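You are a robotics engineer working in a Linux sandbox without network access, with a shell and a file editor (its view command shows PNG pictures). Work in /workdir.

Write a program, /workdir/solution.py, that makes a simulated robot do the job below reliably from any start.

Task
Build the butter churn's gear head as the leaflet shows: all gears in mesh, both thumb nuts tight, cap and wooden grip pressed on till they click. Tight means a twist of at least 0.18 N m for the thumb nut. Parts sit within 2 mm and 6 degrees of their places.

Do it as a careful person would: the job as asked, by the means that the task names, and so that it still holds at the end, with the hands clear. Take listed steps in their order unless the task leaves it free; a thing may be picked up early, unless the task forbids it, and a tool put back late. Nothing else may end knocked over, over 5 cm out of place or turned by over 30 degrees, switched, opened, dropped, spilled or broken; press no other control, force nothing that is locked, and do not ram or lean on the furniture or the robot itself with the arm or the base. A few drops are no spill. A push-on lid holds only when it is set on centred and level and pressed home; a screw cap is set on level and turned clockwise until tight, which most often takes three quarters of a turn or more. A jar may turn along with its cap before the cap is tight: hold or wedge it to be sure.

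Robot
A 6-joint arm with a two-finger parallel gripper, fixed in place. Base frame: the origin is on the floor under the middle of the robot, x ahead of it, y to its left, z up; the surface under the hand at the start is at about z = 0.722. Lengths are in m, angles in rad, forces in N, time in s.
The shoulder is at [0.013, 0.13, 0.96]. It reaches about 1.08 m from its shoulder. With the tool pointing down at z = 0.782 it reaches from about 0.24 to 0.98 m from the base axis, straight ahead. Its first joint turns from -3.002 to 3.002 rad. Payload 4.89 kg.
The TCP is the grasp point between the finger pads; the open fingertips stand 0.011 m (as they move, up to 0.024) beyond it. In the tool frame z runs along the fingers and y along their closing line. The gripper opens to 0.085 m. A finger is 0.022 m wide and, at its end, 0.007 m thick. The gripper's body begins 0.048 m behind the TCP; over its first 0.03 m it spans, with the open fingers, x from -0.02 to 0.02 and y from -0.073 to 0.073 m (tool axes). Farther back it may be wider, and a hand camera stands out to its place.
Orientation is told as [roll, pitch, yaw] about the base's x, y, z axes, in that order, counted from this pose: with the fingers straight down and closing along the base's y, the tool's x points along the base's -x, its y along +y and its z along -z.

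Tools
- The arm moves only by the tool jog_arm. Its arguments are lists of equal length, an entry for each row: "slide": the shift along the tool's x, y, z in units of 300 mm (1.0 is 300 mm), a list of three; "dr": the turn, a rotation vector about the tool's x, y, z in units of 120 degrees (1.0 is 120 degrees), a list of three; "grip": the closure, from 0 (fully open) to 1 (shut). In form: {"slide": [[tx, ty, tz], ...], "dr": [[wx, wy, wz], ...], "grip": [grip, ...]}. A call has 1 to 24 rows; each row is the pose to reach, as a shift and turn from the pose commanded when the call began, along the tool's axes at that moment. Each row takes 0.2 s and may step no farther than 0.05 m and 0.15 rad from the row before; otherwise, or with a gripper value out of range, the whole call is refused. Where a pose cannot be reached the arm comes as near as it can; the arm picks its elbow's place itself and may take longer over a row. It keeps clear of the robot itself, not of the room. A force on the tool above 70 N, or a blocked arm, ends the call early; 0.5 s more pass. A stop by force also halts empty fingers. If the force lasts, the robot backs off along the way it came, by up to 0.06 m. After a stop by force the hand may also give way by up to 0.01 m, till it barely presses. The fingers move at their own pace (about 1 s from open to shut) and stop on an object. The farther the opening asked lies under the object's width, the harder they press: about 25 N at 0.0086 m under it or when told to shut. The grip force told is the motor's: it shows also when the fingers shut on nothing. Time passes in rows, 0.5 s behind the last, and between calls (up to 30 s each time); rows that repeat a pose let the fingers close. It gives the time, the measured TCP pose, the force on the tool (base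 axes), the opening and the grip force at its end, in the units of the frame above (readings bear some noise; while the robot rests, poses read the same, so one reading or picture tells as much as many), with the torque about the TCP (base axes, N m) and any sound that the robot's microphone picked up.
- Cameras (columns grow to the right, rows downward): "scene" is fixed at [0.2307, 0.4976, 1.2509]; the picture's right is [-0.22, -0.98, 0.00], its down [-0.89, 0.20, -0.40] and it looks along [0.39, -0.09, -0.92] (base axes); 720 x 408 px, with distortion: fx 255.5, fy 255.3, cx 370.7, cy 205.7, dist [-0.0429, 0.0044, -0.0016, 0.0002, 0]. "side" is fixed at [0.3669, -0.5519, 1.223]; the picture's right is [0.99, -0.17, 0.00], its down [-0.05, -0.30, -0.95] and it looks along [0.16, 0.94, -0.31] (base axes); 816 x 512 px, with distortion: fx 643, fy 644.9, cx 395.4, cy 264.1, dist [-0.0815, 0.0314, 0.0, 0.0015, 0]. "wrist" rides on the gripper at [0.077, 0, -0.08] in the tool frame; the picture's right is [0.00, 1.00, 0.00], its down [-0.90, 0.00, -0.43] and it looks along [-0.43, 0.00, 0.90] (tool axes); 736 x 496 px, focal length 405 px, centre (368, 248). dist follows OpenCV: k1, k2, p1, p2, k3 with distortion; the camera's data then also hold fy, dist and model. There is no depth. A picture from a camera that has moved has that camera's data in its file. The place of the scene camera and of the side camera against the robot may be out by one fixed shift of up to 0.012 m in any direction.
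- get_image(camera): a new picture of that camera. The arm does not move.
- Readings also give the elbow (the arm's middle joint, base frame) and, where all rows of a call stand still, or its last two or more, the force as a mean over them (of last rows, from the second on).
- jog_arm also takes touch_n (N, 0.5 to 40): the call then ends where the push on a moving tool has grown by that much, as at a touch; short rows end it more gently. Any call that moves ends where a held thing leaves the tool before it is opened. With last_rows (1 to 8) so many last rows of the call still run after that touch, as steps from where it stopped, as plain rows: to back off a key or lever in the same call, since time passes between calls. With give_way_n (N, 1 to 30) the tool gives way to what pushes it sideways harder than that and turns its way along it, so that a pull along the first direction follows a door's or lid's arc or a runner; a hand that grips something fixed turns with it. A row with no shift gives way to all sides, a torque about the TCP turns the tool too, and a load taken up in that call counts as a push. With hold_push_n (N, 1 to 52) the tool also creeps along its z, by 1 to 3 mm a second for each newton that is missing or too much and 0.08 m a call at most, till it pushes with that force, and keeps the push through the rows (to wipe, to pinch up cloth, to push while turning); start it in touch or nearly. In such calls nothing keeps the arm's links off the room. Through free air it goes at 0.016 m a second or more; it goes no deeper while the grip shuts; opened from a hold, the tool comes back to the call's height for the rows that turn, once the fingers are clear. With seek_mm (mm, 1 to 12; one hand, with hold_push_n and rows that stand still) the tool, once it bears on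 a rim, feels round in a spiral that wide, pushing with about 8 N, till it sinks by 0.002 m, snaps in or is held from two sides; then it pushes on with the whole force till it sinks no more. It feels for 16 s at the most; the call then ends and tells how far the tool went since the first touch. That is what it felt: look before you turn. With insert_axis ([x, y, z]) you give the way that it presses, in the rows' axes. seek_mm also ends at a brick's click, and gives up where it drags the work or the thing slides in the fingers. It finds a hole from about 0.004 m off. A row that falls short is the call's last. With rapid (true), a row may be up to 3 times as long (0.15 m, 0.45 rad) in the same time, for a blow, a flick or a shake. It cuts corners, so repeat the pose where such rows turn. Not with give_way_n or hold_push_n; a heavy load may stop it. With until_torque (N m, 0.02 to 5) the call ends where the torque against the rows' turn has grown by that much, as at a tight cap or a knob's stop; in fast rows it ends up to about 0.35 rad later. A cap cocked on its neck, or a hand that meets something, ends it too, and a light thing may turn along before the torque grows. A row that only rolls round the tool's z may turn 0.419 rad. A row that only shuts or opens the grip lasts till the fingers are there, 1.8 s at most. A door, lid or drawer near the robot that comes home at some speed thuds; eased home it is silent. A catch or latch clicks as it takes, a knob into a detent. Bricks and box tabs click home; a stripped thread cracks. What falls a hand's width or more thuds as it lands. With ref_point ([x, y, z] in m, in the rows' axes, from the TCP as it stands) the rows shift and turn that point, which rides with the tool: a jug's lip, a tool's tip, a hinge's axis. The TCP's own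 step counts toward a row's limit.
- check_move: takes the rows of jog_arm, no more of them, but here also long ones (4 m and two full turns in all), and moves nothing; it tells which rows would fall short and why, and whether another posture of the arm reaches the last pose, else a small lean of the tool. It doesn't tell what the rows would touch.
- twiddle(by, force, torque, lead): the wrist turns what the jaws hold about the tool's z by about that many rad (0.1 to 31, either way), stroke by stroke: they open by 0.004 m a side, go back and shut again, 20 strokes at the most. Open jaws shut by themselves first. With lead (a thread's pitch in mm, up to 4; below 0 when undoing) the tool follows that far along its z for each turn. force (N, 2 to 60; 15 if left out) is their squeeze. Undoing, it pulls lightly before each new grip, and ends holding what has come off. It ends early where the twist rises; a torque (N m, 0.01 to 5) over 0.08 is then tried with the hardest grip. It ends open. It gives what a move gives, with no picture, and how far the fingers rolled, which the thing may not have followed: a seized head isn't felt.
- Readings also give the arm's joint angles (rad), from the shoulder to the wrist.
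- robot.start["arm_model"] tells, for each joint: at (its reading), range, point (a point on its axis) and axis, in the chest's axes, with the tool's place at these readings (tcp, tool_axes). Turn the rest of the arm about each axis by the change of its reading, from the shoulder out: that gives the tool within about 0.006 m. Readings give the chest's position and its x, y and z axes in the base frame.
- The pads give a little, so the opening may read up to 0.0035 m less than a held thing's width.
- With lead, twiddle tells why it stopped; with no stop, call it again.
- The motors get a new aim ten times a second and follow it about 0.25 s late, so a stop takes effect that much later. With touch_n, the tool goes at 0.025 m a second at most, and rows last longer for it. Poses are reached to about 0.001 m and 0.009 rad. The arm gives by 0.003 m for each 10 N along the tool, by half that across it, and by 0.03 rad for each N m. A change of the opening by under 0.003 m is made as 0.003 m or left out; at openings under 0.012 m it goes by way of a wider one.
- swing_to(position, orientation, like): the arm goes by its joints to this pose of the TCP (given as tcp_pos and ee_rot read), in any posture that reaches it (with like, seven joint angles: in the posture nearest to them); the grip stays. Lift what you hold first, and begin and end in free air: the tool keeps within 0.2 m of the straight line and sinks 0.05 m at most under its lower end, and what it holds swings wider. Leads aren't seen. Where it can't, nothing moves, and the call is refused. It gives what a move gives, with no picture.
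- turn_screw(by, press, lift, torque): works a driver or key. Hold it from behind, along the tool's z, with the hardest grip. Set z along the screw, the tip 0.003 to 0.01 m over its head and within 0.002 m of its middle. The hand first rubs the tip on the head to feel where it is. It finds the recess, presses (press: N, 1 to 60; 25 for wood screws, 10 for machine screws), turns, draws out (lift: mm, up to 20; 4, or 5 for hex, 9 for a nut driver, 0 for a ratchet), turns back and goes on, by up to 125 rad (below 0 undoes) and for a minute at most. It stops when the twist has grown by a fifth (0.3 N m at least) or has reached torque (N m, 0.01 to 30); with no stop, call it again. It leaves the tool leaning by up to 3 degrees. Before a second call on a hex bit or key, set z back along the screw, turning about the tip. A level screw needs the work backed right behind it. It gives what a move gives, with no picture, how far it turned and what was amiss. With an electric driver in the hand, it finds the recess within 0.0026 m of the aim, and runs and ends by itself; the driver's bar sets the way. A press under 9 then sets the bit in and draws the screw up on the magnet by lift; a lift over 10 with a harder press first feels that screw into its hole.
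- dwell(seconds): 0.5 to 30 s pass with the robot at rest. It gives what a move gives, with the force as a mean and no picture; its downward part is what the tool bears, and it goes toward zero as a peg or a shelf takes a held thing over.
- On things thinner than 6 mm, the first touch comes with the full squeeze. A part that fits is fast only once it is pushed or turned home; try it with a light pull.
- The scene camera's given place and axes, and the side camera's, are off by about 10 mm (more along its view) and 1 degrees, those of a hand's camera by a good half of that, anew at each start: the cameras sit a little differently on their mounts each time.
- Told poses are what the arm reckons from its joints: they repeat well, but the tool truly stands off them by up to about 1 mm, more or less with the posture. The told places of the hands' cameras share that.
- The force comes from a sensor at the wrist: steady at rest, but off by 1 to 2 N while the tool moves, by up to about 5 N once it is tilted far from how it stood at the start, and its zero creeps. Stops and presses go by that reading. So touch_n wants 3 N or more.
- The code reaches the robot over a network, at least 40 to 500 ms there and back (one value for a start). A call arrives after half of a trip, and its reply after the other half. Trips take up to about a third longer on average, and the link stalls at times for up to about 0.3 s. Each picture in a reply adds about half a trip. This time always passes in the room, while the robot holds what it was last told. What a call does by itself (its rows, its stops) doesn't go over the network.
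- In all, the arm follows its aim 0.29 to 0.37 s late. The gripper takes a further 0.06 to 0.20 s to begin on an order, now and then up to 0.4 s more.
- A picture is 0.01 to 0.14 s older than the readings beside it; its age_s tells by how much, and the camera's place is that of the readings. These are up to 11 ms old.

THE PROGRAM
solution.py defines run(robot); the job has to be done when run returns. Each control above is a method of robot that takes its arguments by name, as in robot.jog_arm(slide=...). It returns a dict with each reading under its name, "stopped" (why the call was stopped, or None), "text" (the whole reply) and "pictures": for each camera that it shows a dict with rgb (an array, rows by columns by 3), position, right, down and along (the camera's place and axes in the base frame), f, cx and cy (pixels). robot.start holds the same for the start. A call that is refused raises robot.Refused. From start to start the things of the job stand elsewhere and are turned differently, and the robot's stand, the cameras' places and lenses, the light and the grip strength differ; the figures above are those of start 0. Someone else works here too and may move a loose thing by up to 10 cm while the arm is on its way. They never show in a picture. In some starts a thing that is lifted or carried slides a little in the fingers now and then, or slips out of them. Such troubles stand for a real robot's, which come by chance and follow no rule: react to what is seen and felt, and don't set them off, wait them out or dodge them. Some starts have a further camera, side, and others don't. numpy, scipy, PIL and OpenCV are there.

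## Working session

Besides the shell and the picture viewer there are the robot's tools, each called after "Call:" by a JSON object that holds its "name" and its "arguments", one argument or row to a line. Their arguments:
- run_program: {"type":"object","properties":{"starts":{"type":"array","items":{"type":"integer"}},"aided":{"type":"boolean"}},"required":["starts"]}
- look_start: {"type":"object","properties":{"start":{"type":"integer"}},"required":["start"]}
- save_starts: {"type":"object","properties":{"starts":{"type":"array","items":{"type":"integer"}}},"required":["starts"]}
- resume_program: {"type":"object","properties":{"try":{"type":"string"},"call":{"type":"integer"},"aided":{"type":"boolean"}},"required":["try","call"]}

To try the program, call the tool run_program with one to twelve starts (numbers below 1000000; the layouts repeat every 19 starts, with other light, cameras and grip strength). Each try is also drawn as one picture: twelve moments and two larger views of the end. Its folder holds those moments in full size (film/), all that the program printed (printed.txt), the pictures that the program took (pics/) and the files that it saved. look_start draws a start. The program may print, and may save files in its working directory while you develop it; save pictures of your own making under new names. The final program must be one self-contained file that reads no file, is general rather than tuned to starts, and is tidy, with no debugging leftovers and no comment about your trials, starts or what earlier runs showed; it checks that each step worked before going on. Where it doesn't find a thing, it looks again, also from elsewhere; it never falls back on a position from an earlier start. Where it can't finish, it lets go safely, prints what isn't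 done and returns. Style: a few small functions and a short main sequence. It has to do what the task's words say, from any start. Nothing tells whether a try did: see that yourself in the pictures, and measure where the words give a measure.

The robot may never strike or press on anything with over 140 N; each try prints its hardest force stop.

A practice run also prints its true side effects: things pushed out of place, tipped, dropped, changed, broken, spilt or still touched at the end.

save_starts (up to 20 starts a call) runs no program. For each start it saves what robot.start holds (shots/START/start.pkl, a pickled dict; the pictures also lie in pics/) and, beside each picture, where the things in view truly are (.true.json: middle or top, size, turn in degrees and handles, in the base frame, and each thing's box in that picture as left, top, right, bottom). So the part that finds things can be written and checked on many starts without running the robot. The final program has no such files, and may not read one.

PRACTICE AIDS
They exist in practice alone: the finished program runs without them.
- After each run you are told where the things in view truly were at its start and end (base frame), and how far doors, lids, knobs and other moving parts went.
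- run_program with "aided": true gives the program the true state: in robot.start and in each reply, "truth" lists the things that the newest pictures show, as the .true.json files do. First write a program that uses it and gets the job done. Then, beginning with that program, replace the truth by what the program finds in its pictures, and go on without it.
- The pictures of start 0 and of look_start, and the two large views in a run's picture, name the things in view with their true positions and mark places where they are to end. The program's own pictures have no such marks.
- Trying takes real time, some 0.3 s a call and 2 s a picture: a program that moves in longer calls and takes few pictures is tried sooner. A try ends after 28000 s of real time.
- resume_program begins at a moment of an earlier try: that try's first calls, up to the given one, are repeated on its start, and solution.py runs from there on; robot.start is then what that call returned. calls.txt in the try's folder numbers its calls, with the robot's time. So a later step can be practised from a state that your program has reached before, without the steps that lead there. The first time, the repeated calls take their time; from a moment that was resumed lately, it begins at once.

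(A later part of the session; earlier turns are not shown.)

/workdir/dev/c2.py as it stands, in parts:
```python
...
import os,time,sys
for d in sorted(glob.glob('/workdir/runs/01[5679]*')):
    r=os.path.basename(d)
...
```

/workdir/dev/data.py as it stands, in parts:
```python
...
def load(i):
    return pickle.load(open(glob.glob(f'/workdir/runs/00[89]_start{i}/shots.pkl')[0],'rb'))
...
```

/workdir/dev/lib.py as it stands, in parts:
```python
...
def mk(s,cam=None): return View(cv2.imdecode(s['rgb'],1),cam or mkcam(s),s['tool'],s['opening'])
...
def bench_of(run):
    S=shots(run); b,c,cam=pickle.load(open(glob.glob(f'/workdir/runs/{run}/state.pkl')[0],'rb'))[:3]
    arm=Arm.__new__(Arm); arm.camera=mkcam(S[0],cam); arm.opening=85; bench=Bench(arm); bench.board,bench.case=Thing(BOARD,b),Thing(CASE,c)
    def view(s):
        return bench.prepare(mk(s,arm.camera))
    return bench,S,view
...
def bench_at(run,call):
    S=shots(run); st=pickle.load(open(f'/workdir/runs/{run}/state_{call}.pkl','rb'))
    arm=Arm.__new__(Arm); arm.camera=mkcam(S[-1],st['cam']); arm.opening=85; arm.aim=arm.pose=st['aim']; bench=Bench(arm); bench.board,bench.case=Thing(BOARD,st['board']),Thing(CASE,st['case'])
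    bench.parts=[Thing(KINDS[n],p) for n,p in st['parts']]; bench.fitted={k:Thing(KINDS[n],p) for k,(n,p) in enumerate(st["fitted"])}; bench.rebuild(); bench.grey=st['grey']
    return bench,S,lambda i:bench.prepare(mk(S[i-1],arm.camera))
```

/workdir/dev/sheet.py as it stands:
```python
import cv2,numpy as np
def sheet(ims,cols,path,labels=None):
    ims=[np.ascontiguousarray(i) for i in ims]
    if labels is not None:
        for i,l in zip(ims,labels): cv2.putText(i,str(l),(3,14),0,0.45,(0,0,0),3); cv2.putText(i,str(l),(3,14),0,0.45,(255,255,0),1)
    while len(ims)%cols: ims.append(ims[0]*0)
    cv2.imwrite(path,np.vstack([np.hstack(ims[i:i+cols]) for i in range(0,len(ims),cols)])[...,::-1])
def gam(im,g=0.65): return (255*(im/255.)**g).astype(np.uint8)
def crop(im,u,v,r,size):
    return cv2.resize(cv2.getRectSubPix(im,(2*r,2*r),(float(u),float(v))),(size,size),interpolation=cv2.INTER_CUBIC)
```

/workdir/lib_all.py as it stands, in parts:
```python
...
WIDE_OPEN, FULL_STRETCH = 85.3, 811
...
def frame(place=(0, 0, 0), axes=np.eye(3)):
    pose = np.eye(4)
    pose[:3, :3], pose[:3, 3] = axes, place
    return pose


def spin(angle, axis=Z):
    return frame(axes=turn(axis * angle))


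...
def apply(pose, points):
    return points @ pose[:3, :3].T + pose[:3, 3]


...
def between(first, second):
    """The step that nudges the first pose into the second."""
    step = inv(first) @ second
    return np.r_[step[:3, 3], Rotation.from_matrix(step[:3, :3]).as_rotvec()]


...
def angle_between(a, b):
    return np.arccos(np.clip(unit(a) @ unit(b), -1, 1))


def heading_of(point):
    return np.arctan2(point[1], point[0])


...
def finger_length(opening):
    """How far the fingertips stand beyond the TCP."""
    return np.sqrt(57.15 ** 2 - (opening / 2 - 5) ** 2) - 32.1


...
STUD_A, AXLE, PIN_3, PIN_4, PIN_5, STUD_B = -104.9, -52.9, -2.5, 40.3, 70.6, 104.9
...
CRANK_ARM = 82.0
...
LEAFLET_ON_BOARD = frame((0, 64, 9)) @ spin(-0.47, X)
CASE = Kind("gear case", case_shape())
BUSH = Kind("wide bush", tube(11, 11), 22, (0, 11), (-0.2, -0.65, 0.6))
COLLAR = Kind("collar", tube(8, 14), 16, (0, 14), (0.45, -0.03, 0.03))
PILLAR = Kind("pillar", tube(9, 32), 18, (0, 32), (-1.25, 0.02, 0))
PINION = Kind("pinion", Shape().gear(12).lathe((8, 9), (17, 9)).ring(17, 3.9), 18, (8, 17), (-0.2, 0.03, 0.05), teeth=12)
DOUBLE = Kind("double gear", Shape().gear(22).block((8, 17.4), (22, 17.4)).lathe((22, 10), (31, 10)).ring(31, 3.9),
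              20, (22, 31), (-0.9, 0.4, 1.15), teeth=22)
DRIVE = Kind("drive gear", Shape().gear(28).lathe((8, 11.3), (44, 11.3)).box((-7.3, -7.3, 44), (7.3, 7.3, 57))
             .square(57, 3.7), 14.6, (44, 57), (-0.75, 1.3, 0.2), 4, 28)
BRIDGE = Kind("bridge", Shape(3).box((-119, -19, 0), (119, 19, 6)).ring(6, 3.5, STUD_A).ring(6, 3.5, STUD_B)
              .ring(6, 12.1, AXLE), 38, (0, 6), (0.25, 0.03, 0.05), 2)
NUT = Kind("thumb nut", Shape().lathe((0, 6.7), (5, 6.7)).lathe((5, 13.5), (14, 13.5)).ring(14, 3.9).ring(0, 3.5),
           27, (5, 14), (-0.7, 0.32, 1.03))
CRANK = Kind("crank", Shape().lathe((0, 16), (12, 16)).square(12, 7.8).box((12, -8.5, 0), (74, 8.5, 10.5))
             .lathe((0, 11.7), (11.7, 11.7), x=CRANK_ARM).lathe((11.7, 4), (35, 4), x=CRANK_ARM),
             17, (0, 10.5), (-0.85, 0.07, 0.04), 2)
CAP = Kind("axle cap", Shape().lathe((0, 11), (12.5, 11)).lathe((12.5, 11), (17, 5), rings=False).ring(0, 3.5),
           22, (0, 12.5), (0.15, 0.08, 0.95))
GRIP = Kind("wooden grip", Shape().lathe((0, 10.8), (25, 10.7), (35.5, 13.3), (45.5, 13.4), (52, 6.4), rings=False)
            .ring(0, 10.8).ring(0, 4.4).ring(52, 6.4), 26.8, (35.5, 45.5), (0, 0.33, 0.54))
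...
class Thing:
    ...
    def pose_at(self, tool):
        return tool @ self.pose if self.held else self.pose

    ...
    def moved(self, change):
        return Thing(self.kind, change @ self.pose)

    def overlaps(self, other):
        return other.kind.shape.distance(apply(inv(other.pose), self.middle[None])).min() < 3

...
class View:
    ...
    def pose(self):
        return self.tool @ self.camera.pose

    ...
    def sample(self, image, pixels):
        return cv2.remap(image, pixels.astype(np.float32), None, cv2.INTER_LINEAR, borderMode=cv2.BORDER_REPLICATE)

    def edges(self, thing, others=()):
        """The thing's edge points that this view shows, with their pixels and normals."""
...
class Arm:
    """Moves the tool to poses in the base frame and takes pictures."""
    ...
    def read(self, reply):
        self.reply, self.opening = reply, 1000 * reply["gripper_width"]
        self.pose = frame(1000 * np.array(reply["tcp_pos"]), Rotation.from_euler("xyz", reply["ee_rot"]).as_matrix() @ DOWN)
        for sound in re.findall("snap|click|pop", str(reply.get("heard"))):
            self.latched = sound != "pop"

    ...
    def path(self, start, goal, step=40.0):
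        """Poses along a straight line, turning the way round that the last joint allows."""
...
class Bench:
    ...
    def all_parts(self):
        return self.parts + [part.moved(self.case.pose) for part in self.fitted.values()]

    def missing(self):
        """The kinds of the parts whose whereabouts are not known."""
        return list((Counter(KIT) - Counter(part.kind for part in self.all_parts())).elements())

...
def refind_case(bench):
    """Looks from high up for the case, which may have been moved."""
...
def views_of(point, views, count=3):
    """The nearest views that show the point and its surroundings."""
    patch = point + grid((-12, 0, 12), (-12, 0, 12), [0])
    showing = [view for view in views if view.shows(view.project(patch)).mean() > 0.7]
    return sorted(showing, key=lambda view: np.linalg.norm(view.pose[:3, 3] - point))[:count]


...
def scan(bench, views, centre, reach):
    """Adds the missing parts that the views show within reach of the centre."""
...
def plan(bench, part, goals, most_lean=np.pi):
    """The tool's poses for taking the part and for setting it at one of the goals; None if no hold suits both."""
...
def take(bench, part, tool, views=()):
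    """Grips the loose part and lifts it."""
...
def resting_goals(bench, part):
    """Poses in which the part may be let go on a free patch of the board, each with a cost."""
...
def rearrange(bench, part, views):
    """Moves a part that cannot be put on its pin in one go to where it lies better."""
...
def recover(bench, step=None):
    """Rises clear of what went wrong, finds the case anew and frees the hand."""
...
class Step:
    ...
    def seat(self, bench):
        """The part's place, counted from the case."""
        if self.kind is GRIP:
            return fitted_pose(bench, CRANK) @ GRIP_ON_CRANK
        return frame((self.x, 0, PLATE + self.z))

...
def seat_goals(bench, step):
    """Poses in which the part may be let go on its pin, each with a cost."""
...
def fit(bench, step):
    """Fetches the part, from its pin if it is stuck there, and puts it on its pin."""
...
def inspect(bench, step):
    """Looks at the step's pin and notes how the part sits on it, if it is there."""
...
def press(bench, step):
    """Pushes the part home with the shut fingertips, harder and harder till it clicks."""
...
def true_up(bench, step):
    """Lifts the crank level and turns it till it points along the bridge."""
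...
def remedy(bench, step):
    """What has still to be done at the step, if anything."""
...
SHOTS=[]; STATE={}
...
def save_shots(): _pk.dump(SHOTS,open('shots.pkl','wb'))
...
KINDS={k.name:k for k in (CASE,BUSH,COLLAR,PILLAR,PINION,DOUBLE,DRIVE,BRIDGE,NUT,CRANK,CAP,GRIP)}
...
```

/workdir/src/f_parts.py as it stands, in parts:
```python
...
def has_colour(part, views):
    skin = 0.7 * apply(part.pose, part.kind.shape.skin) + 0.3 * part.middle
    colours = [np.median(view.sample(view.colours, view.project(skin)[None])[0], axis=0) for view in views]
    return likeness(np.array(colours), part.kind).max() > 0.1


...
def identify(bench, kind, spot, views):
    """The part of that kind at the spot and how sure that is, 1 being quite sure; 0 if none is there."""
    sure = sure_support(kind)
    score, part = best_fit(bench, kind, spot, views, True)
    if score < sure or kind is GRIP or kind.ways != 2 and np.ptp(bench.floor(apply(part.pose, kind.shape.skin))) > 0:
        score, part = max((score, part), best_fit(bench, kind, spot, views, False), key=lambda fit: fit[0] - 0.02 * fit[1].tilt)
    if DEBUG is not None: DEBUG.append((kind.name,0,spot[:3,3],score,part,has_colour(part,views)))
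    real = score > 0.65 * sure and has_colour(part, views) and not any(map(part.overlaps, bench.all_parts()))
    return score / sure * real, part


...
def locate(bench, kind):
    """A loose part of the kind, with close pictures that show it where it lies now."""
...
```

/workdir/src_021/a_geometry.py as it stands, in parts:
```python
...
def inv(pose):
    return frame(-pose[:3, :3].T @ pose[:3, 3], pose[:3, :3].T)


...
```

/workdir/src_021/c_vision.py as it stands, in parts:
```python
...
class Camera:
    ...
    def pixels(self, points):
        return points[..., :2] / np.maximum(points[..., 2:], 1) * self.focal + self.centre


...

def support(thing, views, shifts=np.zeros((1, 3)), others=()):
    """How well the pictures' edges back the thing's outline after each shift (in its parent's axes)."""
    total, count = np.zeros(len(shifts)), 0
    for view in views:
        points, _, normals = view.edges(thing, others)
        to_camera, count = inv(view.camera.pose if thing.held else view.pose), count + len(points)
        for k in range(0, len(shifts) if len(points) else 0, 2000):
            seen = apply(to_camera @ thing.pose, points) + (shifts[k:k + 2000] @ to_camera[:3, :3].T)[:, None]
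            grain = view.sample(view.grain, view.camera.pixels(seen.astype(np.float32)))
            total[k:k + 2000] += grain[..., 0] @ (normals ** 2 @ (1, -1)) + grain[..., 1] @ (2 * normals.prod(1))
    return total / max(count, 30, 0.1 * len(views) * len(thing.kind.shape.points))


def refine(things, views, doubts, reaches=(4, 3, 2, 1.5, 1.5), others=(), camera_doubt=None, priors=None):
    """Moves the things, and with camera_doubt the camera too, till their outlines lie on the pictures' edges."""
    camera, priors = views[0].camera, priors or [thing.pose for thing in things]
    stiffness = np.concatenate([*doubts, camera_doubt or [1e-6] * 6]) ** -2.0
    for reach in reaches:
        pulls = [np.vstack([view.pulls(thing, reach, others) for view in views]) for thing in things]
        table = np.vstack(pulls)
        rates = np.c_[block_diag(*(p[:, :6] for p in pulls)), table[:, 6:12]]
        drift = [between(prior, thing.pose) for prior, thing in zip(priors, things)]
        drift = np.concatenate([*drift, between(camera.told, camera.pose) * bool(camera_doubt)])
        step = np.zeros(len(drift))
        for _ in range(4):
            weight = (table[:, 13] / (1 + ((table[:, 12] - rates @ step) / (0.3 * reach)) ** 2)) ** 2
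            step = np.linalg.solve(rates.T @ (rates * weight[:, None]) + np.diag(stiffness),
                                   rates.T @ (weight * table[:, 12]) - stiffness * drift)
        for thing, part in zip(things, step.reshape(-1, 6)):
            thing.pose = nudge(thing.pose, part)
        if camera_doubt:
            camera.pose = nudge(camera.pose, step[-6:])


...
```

View /workdir/pics/t.png

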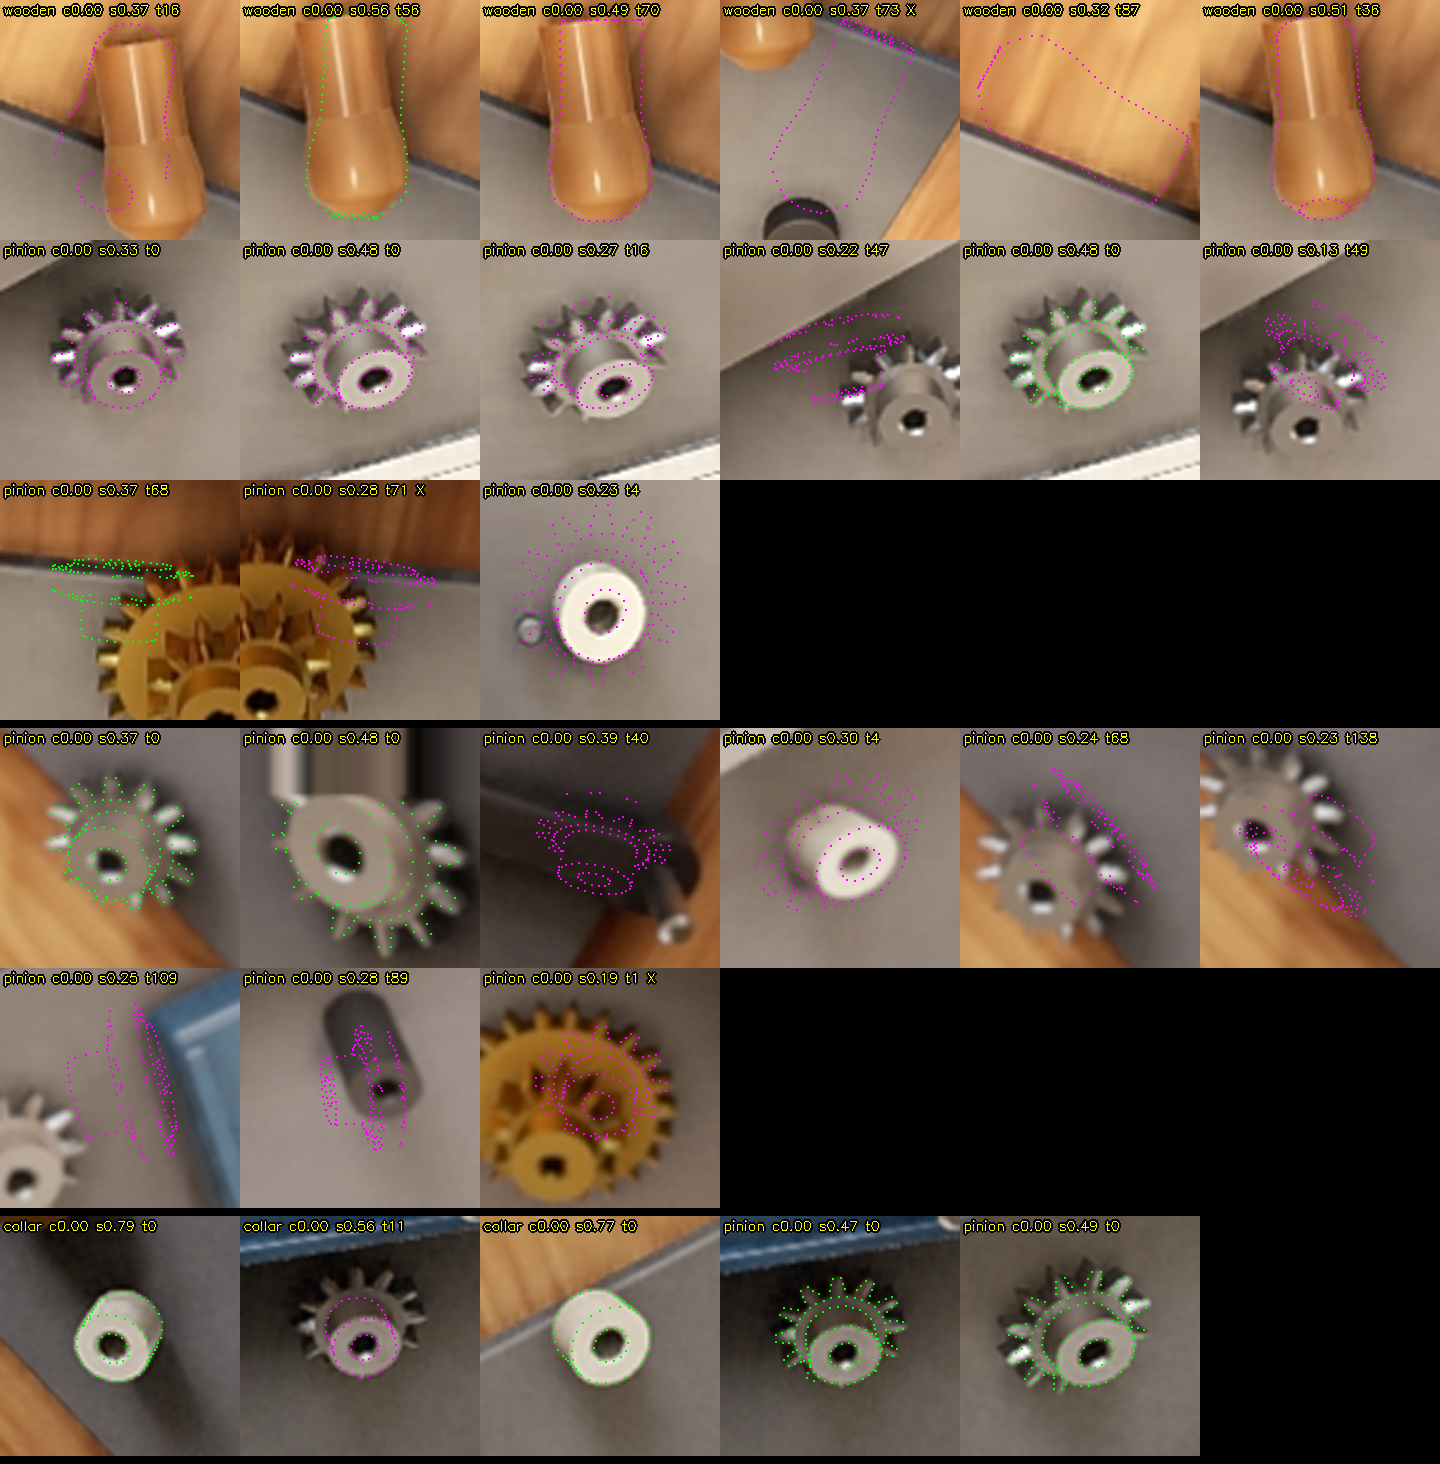

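```bash
cd /workdir && cat > dev/c9.py <<'EOF'
import lib
from lib import *
import os,time,sys
def even(part,views,p=8,floor=0.1):
    out=[]
    for v in views:
        pts,px,n=v.edges(part)
        if not len(pts): continue
        g=v.sample(v.grain,px[None])[0]; s=g[:,0]*(n**2@(1,-1))+g[:,1]*2*n.prod(1)
        w=1/(((n@n.T)**p).mean(1)+floor); out.append(np.c_[s,w/w.mean()])
    if not out: return 0
    o=np.vstack(out); return (o[:,0]*o[:,1]).sum()/max(len(o),30,0.1*len(views)*len(part.kind.shape.points))
R=[]
for d in sorted(glob.glob('/workdir/runs/01[5679]*')):
    r=os.path.basename(d)
    if not os.path.exists(d+'/state.pkl') or (sys.argv[2:] and not any(r.endswith(a) for a in sys.argv[2:])): continue
    bench,S,view=bench_of(r); V=[view(s) for s in S if s['tag']=='survey']; lib.DEBUG=[]
    T=list({(t['name'],tuple(np.round(t['centre'],2))):t for s in S for t in s['truth'] if t['name'] in KINDS and t['name']!='gear case'}.values())
    scan(bench,V,apply(bench.board.pose,np.array([0,-110,0.])),560)
    # second pass: nothing left to find, so all candidates are false
    bench.missing=lambda:[BUSH,COLLAR,PILLAR,PINION,NUT,CAP,GRIP,DOUBLE]
    n=len(lib.DEBUG); scan(bench,V,apply(bench.board.pose,np.array([0,-110,0.])),560)
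    for x in lib.DEBUG:
        p=x[4]; e=min([np.linalg.norm(p.middle-1000*np.array(t['centre'])) for t in T if t['name']==x[0]] or [99]); near=views_of(x[2],V)
        other=any(p.overlaps(q) for q in bench.parts[:15] if q.kind is not p.kind)
        R.append((r,x[0],e,x[3],even(p,near),even(p,near,4,.02),x[5],other,np.degrees(p.tilt)))
pickle.dump(R,open(sys.argv[1],'wb'))
EOF
(./py dev/c9.py /tmp/ra.pkl 19 20 21 22 24 25 26 27 38 & ./py dev/c9.py /tmp/rb.pkl 31 32 33 34 35 36 37 29 30; wait)
cat > dev/c10.py <<'EOF'
import pickle,numpy as np
np.set_printoptions(precision=2,suppress=True,linewidth=200)
R=pickle.load(open('/tmp/ra.pkl','rb'))+pickle.load(open('/tmp/rb.pkl','rb'))
for k in sorted({r[1] for r in R}):
    t=np.array([r[3:6] for r in R if r[1]==k and r[2]<2.5]); f=np.array([r[3:6] for r in R if r[1]==k and r[2]>15 and r[6] and not r[7]]+[(0,0,0)])
    print(k,len(t),len(f))
    for j in range(3): print('   true low',np.sort(t[:,j])[:5],'med %.2f'%np.median(t[:,j]),'false high',np.sort(f[:,j])[::-1][:6])
EOF
./py dev/c10.py
```

```text
axle cap 19 93
   true low [0.62 0.79 0.85 0.87 0.88] med 0.90 false high [0.52 0.52 0.5  0.48 0.48 0.47]
   true low [0.62 0.78 0.85 0.87 0.88] med 0.90 false high [0.36 0.35 0.35 0.34 0.34 0.34]
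   true low [0.61 0.78 0.85 0.87 0.88] med 0.90 false high [0.38 0.35 0.35 0.35 0.34 0.34]
bridge 18 1
   true low [0.77 0.78 0.79 0.79 0.79] med 0.80 false high [0]
   true low [0.76 0.77 0.78 0.78 0.78] med 0.80 false high [0]
   true low [0.76 0.77 0.77 0.77 0.78] med 0.79 false high [0]
collar 36 53
   true low [0.63 0.68 0.7  0.73 0.73] med 0.78 false high [0.57 0.55 0.54 0.52 0.51 0.51]
   true low [0.62 0.69 0.72 0.72 0.72] med 0.78 false high [0.5  0.4  0.39 0.39 0.38 0.37]
   true low [0.63 0.69 0.71 0.72 0.72] med 0.78 false high [0.48 0.39 0.37 0.36 0.36 0.35]
crank 22 16
   true low [0.35 0.51 0.6  0.6  0.6 ] med 0.62 false high [0.25 0.25 0.25 0.24 0.23 0.23]
   true low [0.35 0.51 0.59 0.59 0.59] med 0.60 false high [0.19 0.17 0.16 0.16 0.14 0.14]
   true low [0.35 0.51 0.58 0.59 0.59] med 0.60 false high [0.19 0.17 0.17 0.17 0.15 0.14]
double gear 18 44
   true low [0.4  0.42 0.46 0.47 0.48] med 0.52 false high [0.5  0.48 0.47 0.46 0.43 0.43]
   true low [0.4  0.41 0.46 0.46 0.47] med 0.51 false high [0.5  0.47 0.46 0.44 0.42 0.4 ]
   true low [0.4  0.41 0.46 0.46 0.47] med 0.51 false high [0.49 0.46 0.45 0.44 0.42 0.42]
drive gear 20 2
   true low [0.37 0.37 0.37 0.39 0.42] med 0.52 false high [0.15 0.  ]
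   true low [0.36 0.36 0.36 0.39 0.42] med 0.51 false high [0.14 0.  ]
   true low [0.37 0.37 0.37 0.39 0.42] med 0.52 false high [0.14 0.  ]
pillar 39 58
   true low [0.48 0.56 0.65 0.67 0.67] med 0.76 false high [0.43 0.42 0.36 0.36 0.36 0.36]
   true low [0.49 0.57 0.67 0.67 0.67] med 0.75 false high [0.43 0.37 0.35 0.35 0.35 0.35]
   true low [0.5  0.58 0.67 0.67 0.67] med 0.75 false high [0.45 0.37 0.35 0.35 0.35 0.35]
pinion 40 69
   true low [0.33 0.33 0.33 0.35 0.35] med 0.45 false high [0.48 0.47 0.44 0.44 0.42 0.4 ]
   true low [0.33 0.33 0.33 0.35 0.35] med 0.44 false high [0.41 0.35 0.35 0.32 0.31 0.31]
   true low [0.33 0.33 0.33 0.35 0.35] med 0.44 false high [0.36 0.31 0.29 0.27 0.27 0.25]
thumb nut 37 72
   true low [0.69 0.72 0.73 0.73 0.74] med 0.79 false high [0.5  0.47 0.47 0.46 0.42 0.4 ]
   true low [0.69 0.72 0.72 0.72 0.73] med 0.79 false high [0.31 0.3  0.3  0.28 0.28 0.28]
   true low [0.69 0.72 0.72 0.72 0.73] med 0.79 false high [0.31 0.3  0.28 0.26 0.26 0.26]
wide bush 19 1
   true low [0.76 0.76 0.79 0.83 0.84] med 0.87 false high [0]
   true low [0.76 0.76 0.79 0.83 0.84] med 0.87 false high [0]
   true low [0.76 0.76 0.79 0.83 0.84] med 0.87 false high [0]
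wooden grip 19 86
   true low [0.49 0.51 0.72 0.73 0.74] med 0.82 false high [0.45 0.44 0.43 0.42 0.42 0.42]
   true low [0.5  0.51 0.7  0.72 0.74] med 0.80 false high [0.42 0.41 0.41 0.41 0.41 0.41]
   true low [0.5  0.51 0.7  0.72 0.73] med 0.81 false high [0.43 0.42 0.42 0.41 0.41 0.41]
```

```bash
cd /workdir && python - <<'EOF'
def sub(f,a,b):
    s=open(f).read(); assert s.count(a)==1,(f,a,s.count(a)); open(f,'w').write(s.replace(a,b))
f='src/c_vision.py'
s=open(f).read(); a=s.index('def support('); b=s.index('def refine(')
s=s[:a]+'''def support(thing, views, shifts=np.zeros((1, 3)), others=()):
    """How well the pictures' edges back the thing's outline after each shift (in its parent's axes)."""
    total, count = np.zeros(len(shifts)), 0
    for view in views:
        points, _, normals = view.edges(thing, others)
        if not len(points):
            continue
        doubled = (normals @ (1, 1j)) ** 2
        rarity = 1 / (3.2 + 4 * (doubled * doubled.mean().conj()).real + (doubled ** 2 * (doubled ** 2).mean().conj()).real)
        doubled *= rarity / rarity.mean()    # all directions count alike, so that one long edge proves little
        to_camera, count = inv(view.camera.pose if thing.held else view.pose), count + len(points)
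        for k in range(0, len(shifts), 2000):
            seen = apply(to_camera @ thing.pose, points) + (shifts[k:k + 2000] @ to_camera[:3, :3].T)[:, None]
            grain = view.sample(view.grain, view.camera.pixels(seen.astype(np.float32)))
            total[k:k + 2000] += grain[..., 0] @ doubled.real + grain[..., 1] @ doubled.imag
    return total / max(count, 30, 0.1 * len(views) * len(thing.kind.shape.points))


'''+s[b:]
open(f,'w').write(s)
EOF
python - <<'EOF'
import pickle
R=pickle.load(open('/tmp/ra.pkl','rb'))+pickle.load(open('/tmp/rb.pkl','rb'))
for r in R:
    if r[2]>15 and r[6] and not r[7] and r[5]>(.3 if 'gear' in r[1] or r[1]=='pinion' else .42): print(r)
EOF
(./py dev/c9.py /tmp/ra.pkl 19 20 21 22 24 25 26 27 38 & ./py dev/c9.py /tmp/rb.pkl 31 32 33 34 35 36 37 29 30; wait); ./py dev/c10.py | awk 'NR%4==1||NR%4==2'
```

```text
('015_start19', 'pinion', np.float64(301.94894820558534), np.float64(0.34324241725186466), np.float64(0.31895993986094356), np.float64(0.30658253016228637), np.True_, False, np.float64(136.04266044988267))
('015_start19', 'double gear', np.float64(531.400274742475), np.float64(0.30537202228116), np.float64(0.329629482438147), np.float64(0.3546874679530736), np.True_, False, np.float64(108.0024707834908))
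('015_start19', 'double gear', np.float64(534.0655740660568), np.float64(0.35521654647188916), np.float64(0.3671085005417125), np.float64(0.380058152755672), np.True_, False, np.float64(108.41794717909899))
('015_start19', 'double gear', np.float64(522.7728905102563), np.float64(0.3517641773515633), np.float64(0.3453206808702462), np.float64(0.340904802282561), np.True_, False, np.float64(107.9309620463992))
('016_start20', 'double gear', np.float64(774.9608591831229), np.float64(0.4812463003519887), np.float64(0.46735592371918355), np.float64(0.4584984470235502), np.True_, False, np.float64(108.51513810037649))
('016_start21', 'double gear', np.float64(612.7310062961113), np.float64(0.3793136465042235), np.float64(0.3907221110448593), np.float64(0.4063354971673872), np.True_, False, np.float64(108.06820211539967))
('016_start21', 'double gear', np.float64(592.7590042403625), np.float64(0.3999246246407307), np.float64(0.3998280828410112), np.float64(0.4042148153143331), np.True_, False, np.float64(107.57784250834817))
('016_start22', 'pillar', np.float64(729.0083231763551), np.float64(0.4326582065847845), np.float64(0.4325288352208953), np.float64(0.4452616078863231), np.True_, False, np.float64(71.90687340159346))
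('016_start22', 'double gear', np.float64(759.2139908792593), np.float64(0.3249814110463308), np.float64(0.31649865646981507), np.float64(0.3117878843287385), np.True_, False, np.float64(109.50279566972665))
('016_start22', 'double gear', np.float64(768.6249230054432), np.float64(0.31911249057344276), np.float64(0.312385186354439), np.float64(0.31004572974339706), np.True_, False, np.float64(109.82833758472816))
('016_start22', 'double gear', np.float64(771.8141123763315), np.float64(0.31799705966169406), np.float64(0.30862925690120363), np.float64(0.3008729590096257), np.True_, False, np.float64(109.74705690501186))
('016_start24', 'double gear', np.float64(574.9119308058583), np.float64(0.3714597446196475), np.float64(0.35856342356815024), np.float64(0.34924256740560744), np.True_, False, np.float64(111.13602325712276))
('016_start24', 'double gear', np.float64(560.7383005833825), np.float64(0.3042532540095298), np.float64(0.3117708198949508), np.float64(0.3252216401940896), np.True_, False, np.float64(108.61074144479282))
('016_start24', 'double gear', np.float64(83.59344625649308), np.float64(0.5018559153682017), np.float64(0.4963518763401731), np.float64(0.4916037148728964), np.True_, False, np.float64(110.84834486873599))
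('016_start25', 'wooden grip', np.float64(491.517944250046), np.float64(0.4183742207393045), np.float64(0.4195370020112991), np.float64(0.42111279887181147), np.True_, False, np.float64(33.22105279579202))
('016_start25', 'wooden grip', np.float64(465.330445660751), np.float64(0.4415221073852388), np.float64(0.4079204688364146), np.float64(0.42832071499923047), np.True_, False, np.float64(87.55994917158829))
('016_start25', 'double gear', np.float64(668.1178144893391), np.float64(0.41033516812727905), np.float64(0.40106299199246187), np.float64(0.39885565765260156), np.True_, False, np.float64(109.32879114172884))
('016_start26', 'double gear', np.float64(596.0172929002777), np.float64(0.45591311507268223), np.float64(0.4361275150359018), np.float64(0.4223813434142377), np.True_, False, np.float64(109.161096464343))
('016_start27', 'pinion', np.float64(103.20590013970916), np.float64(0.4843038715787253), np.float64(0.41276858052355825), np.float64(0.36476831860605996), np.True_, False, np.float64(138.5415371018041))
('016_start27', 'double gear', np.float64(705.9979429082332), np.float64(0.3969793890647852), np.float64(0.4172040590914017), np.float64(0.4395603928623303), np.True_, False, np.float64(109.24486513557979))
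('016_start38', 'double gear', np.float64(522.0404640640625), np.float64(0.47051217388934247), np.float64(0.46054531693460654), np.float64(0.4536205766485065), np.True_, False, np.float64(111.86240894679804))
('017_start33', 'double gear', np.float64(625.1236315061699), np.float64(0.3513172678698856), np.float64(0.34960104770124495), np.float64(0.34722732320358823), np.True_, False, np.float64(109.32767295056237))
('017_start33', 'double gear', np.float64(628.9388764865357), np.float64(0.4251537028146328), np.float64(0.39648161440604585), np.float64(0.37150496319720505), np.True_, False, np.float64(109.9911176266365))
('017_start34', 'collar', np.float64(321.2101309714997), np.float64(0.5735185940569862), np.float64(0.498702838618591), np.float64(0.4847437120831402), np.True_, False, np.float64(66.14542235476945))
('017_start34', 'double gear', np.float64(668.1710529768485), np.float64(0.37208145807007764), np.float64(0.3381207494012636), np.float64(0.32406287277538687), np.True_, False, np.float64(109.53014705075374))
('017_start34', 'double gear', np.float64(674.5038609303898), np.float64(0.3869474369622789), np.float64(0.3555671607762875), np.float64(0.34198152442610186), np.True_, False, np.float64(109.77782476823849))
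('017_start35', 'double gear', np.float64(542.7631743108362), np.float64(0.42543392173907585), np.float64(0.3909901839110284), np.float64(0.36137053798555363), np.True_, False, np.float64(111.34514948500531))
('017_start36', 'double gear', np.float64(833.8433958841471), np.float64(0.3938429386334961), np.float64(0.3562600110843671), np.float64(0.3210452903879143), np.True_, False, np.float64(32.48414004993451))
('017_start37', 'double gear', np.float64(420.81973894153896), np.float64(0.3541883097924421), np.float64(0.3513645947759449), np.float64(0.3532967000347629), np.True_, False, np.float64(108.503266497885))
('017_start37', 'double gear', np.float64(420.3880387605216), np.float64(0.3739674009614245), np.float64(0.3645363507163429), np.float64(0.35971012707295297), np.True_, False, np.float64(108.32145969840597))
('019_start29', 'double gear', np.float64(686.840832295817), np.float64(0.3713341760481918), np.float64(0.39081896478103806), np.float64(0.4153580124048678), np.True_, False, np.float64(107.78615598121844))
('019_start30', 'double gear', np.float64(553.879636771394), np.float64(0.3595763948484872), np.float64(0.3481160627951573), np.float64(0.3347346649320569), np.True_, False, np.float64(110.96021055916292))
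axle cap 19 89
   true low [0.61 0.78 0.85 0.87 0.88] med 0.90 false high [0.38 0.36 0.35 0.35 0.35 0.35]
bridge 18 1
   true low [0.76 0.77 0.77 0.77 0.78] med 0.79 false high [0]
collar 37 48
   true low [0.63 0.63 0.69 0.71 0.72] med 0.78 false high [0.49 0.39 0.38 0.37 0.37 0.36]
crank 24 21
   true low [0.35 0.59 0.59 0.59 0.59] med 0.61 false high [0.21 0.19 0.17 0.17 0.17 0.16]
double gear 18 45
   true low [0.4  0.41 0.46 0.46 0.47] med 0.51 false high [0.49 0.49 0.47 0.45 0.42 0.42]
drive gear 20 2
   true low [0.37 0.37 0.37 0.39 0.42] med 0.52 false high [0.15 0.  ]
pillar 40 59
   true low [0.61 0.67 0.67 0.67 0.67] med 0.76 false high [0.45 0.37 0.35 0.35 0.35 0.35]
pinion 39 88
   true low [0.29 0.33 0.33 0.35 0.35] med 0.44 false high [0.38 0.37 0.35 0.32 0.31 0.29]
thumb nut 37 108
   true low [0.69 0.72 0.72 0.72 0.73] med 0.79 false high [0.32 0.32 0.31 0.3  0.3  0.29]
wide bush 19 1
   true low [0.76 0.76 0.79 0.83 0.84] med 0.87 false high [0]
wooden grip 18 91
   true low [0.5  0.72 0.73 0.74 0.76] med 0.81 false high [0.43 0.43 0.43 0.42 0.41 0.41]
```

```bash
cd /workdir && python - <<'EOF'
def sub(f,a,b):
    s=open(f).read(); assert s.count(a)==1,(f,a,s.count(a)); open(f,'w').write(s.replace(a,b))
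f='src/f_parts.py'
sub(f,'''    real = score > 0.65 * sure and has_colour(part, views) and not any(map(part.overlaps, bench.all_parts()))
    return score / sure * real, part
''','''    impossible = kind.teeth and 1 < part.tilt < 2 or any(map(part.overlaps, bench.all_parts()))
    return score / sure * (score > 0.72 * sure and has_colour(part, views) and not impossible), part
''')
EOF
cat > dev/log.py <<'EOF'

# ======== dev log
def log(*a):
    with open('log.txt','a') as f: f.write('%6.1f '%STATE.get('t',0)+' '.join(str(x) for x in a).replace('np.float64','')+'\n')
def _tr(kind,c):
    m=[t for t in STATE.get('truth') or [] if t['name']==kind.name]
    if not m: return ''
    t=min(m,key=lambda t:np.linalg.norm(1000*np.array(t['centre'])-c)); return 'ERR %s truetilt %d yaw %d'%(np.round(c-1000*np.array(t['centre']),1),t['tilt'],t['yaw'])
def _desc(th,tool=None):
    p=th.pose_at(tool); c=apply(p,th.kind.middle); return '%s %s tilt %.1f yaw %.0f %s'%(th.kind.name,np.round(c,1),np.degrees(angle_between(p[:3,2],Z)),np.degrees(heading_of(p[:3,0])),_tr(th.kind,c))
def _call(): return STATE['n']+STATE.get('calls',0)
_read=Arm.read
def _read2(self,r):
    _read(self,r); STATE['t']=r['time']; STATE['n']=STATE.get('n',-1)+1
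    if r.get('stopped') or r.get('heard'): log('   STOP call',_call(),(r['stopped'] or '')[:100],'HEARD '+r['heard'] if r.get('heard') else '','p',self.pose[:3,3],'F',np.array(r['ft_force']),'w %.1f'%self.opening)
Arm.read=_read2
def _wrap(name,after,before=None):
    f=globals()[name]
    def g(*a,**k):
        st=before(*a,**k) if before else None
        try: r=f(*a,**k)
        except Trouble as e:
            if not getattr(e,'seen',0): log('TROUBLE in',name,e,'call',_call(),'shot',len(SHOTS)); e.seen=1
            raise
        after(st,r,*a,**k); return r
    g.__name__=name; globals()[name]=g
_deg=np.array([1,1,1,57.3,57.3,57.3])
def _store(bench,step,action=None):
    _pk.dump(dict(board=bench.board.pose,case=bench.case.pose,cam=bench.arm.camera.pose,told=bench.arm.camera.told,parts=[(p.kind.name,p.pose) for p in bench.parts],fitted=[(p.kind.name,p.pose) for p in bench.fitted.values()],xs=[s.x for s in bench.fitted],aim=bench.arm.aim,closure=bench.arm.closure,grey=bench.grey),open('state_%d.pkl'%_call(),'wb'))
    log('=====',step.kind.name,step.x,'call',_call(),'shot',len(SHOTS),'cpu %.0f'%_time.process_time())
_wrap('install',lambda *a:save_shots(),_store)
_wrap('find_case',lambda st,r,b,v:log('case',_desc(b.case),between(b.arm.camera.told,b.arm.camera.pose)*_deg))
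_wrap('survey',lambda st,r,b,*a:log('survey shot',len(SHOTS)))
_wrap('scan',lambda st,r,b,*a:log('scan missing',[k.name for k in st] if len(st)<15 else 'all','->',[k.name for k in b.missing()]) if len(st)<15 or b.missing() else None,lambda b,*a:b.missing())
_wrap('locate',lambda st,r,b,k:log('located',_desc(r[0]),'s %.2f'%support(*r)[0],'shot',len(SHOTS)))
_wrap('plan',lambda st,r,b,part,*a:log('plan',r and [round(np.degrees(angle_between(t[:3,2],-Z))) for t in r],r and 'tip %s'%apply(inv(part.pose)@r[0],Z*finger_length(part.kind.width))))
_wrap('reach_for',lambda st,r,b,part,*a:log('reached',between(st,part.pose)*_deg,_desc(part)),lambda b,part,*a:part.pose)
_wrap('take',lambda st,r,b,*a:log('took w %.1f'%b.arm.opening,'F',np.array(b.arm.reply['ft_force'])))
def _hold(st,r,b,v):
    sups=STATE['sups'][-2:]; log(' hold'+(' SLID' if sups[0]>sups[1]+.07 else ''),between(st,b.held.pose)*_deg,'s %.2f/%.2f'%(sups[1],sups[0]),_desc(b.held,v.tool),'shot',len(SHOTS))
_wrap('measure_hold',_hold,lambda b,v:b.held.pose)
_wrap('measure_case',lambda st,r,b,*a:log(' case',between(st,b.case.pose)*_deg,'s %.2f'%STATE['sups'][-1],_tr(CASE,apply(b.case.pose,CASE.middle))),lambda b,*a:b.case.pose)
_wrap('refind_case',lambda st,r,b,*a:log('REFIND case',between(st,b.case.pose)*_deg,'s',np.array(STATE['sups'][-3:]),_tr(CASE,apply(b.case.pose,CASE.middle)),'shot',len(SHOTS)),lambda b,*a:b.case.pose)
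_wrap('let_go',lambda *a:None,lambda b,w:log('let go F',np.array(b.arm.reply['ft_force']),'p',b.arm.pose[:3,3]))
_wrap('inspect',lambda st,r,b,step:log('inspect',*((between(step.seat(b),b.fitted[step].pose)*_deg,_desc(b.fitted[step].moved(b.case.pose))) if step in b.fitted else ('NONE',)),'s %.2f'%STATE['sups'][-1],'shot',len(SHOTS)))
_wrap('remedy',lambda st,r,b,step:r and log('remedy',r.__name__,'call',_call()))
for _n in ('rearrange','set_down','true_up'): _wrap(_n,lambda *a:None,lambda *a,_n=_n:log(_n.upper()))
for _n in ('thread_on','tighten','press','fit','recover'): _wrap(_n,lambda *a:None)
_support=support
def support(*a,**k):
    r=_support(*a,**k); STATE['sups']=STATE.get('sups',[])[-5:]+[r[0]]; return r
_run=run
def run(robot):
    t0=_time.time()
    try: _run(robot)
    finally: save_shots(); log('end real %.0f cpu %.0f'%(_time.time()-t0,_time.process_time()))
EOF
cat > dev/mock.py <<'EOF'
"""stand-in arm: follows orders, returns queued stored pictures"""
import lib,os,time
from lib import *
os.chdir('/tmp'); 
if os.path.exists('log.txt'): os.remove('log.txt')
exec(open('/workdir/dev/log.py').read(),lib.__dict__)
from lib import *
def steps():
    return [Step(BUSH, AXLE, 0), Step(PINION, PIN_4, 0), Step(PINION, PIN_5, 0), Step(DOUBLE, PIN_3, 0),
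             Step(DRIVE, AXLE, 11), Step(PILLAR, STUD_A, 0), Step(PILLAR, STUD_B, 0), Step(COLLAR, PIN_4, 17),
             Step(COLLAR, PIN_5, 17), Step(BRIDGE, 0, 32), Step(NUT, STUD_A, 38, 6), Step(NUT, STUD_B, 38, 6),
             Step(CRANK, AXLE, 55), Step(CAP, AXLE, 69.8, 0.8), Step(GRIP, AXLE + CRANK_ARM, 66.7, 1)]
def setup(run,call,queue,width=20):
    bench,S,view=bench_at(run,call); st=steps(); bench.fitted=dict(zip(st,bench.fitted.values())); arm=bench.arm; arm.closure=0; arm.latched=False
    arm.reply=dict(ft_force=[0,0,0],stopped=None); lib.STATE['n']=0; q=list(queue)
    def follow(path,**o): arm.aim=arm.pose=path[-1]; arm.opening=max(width,WIDE_OPEN*(1-arm.closure)); return True
    def look(): s=S[q.pop(0)-1]; lib.STATE['truth']=s['truth']; return mk(s,arm.camera)
    arm.follow,arm.look=follow,look
    return bench,st,q
def show(): print(open('log.txt').read()); os.remove('log.txt')
EOF
cat > dev/t2.py <<'EOF'
from mock import *
for run,call,q in (('021_start8',469,[128,129]),('021_start7',429,[118,119])):
    t0=time.time(); b,st,_=setup(run,call,q); inspect(b,st[12]); print(remedy(b,st[12]),time.time()-t0)
    b,st,_=setup(run,call,q); b.case.pose=frame((40,-60,0))@b.case.pose@spin(.3); refind_case(b); print(time.time()-t0)
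b,st,_=setup('021_start8',469,[127],16); true_up(b,st[12]) if 1 else 0
b,st,_=setup('021_start8',469,[130,131,132,133,134,135,136],22); fit(b,st[13]); inspect(b,st[13]); print(remedy(b,st[13])); press(b,st[13])
b,st,_=setup('021_start8',506,[139,140,141,142,143,144,145,146,147,146,147],26.4); fit(b,st[14]); inspect(b,st[14]); print(remedy(b,st[14])); press(b,st[14]); inspect(b,st[14]); inspect(b,st[12]); print(remedy(b,st[12]))
b,st,_=setup('021_start8',506,[139,140,141,142],26.4); part,views=locate(b,GRIP); t0=time.time(); g=plan(b,part,resting_goals(b,part)); print(time.time()-t0,(g[1]@inv(g[0])@part.pose).round(2)); rearrange(b,part,views)
b,st,_=setup('021_start8',469,[130,131,132,128,129,133],22); part,views=locate(b,CAP); g=plan(b,part,seat_goals(b,st[13]),1.15); take(b,part,g[0],views); recover(b)
show()
EOF
./py dev/t2.py
```

```text
None 5.186993360519409
14.27116322517395
None 4.990002155303955
13.739598751068115Traceback (most recent call last):
  File "/workdir/dev/t2.py", line 5, in <module>
    b,st,_=setup('021_start8',469,[127],16); true_up(b,st[12]) if 1 else 0
                                             ~~~~~~~^^^^^^^^^^
  File "<string>", line 21, in g
  File "/workdir/lib_all.py", line 1388, in true_up
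    hold = straddle(bench, crank)
  File "/workdir/lib_all.py", line 1351, in straddle
    return reach_for(bench, part, grasp[0])
  File "<string>", line 21, in g
  File "/workdir/lib_all.py", line 1124, in reach_for
    raise Trouble(f"the {kind.name} is not where it was")
lib.Trouble: the crank is not where it was
```

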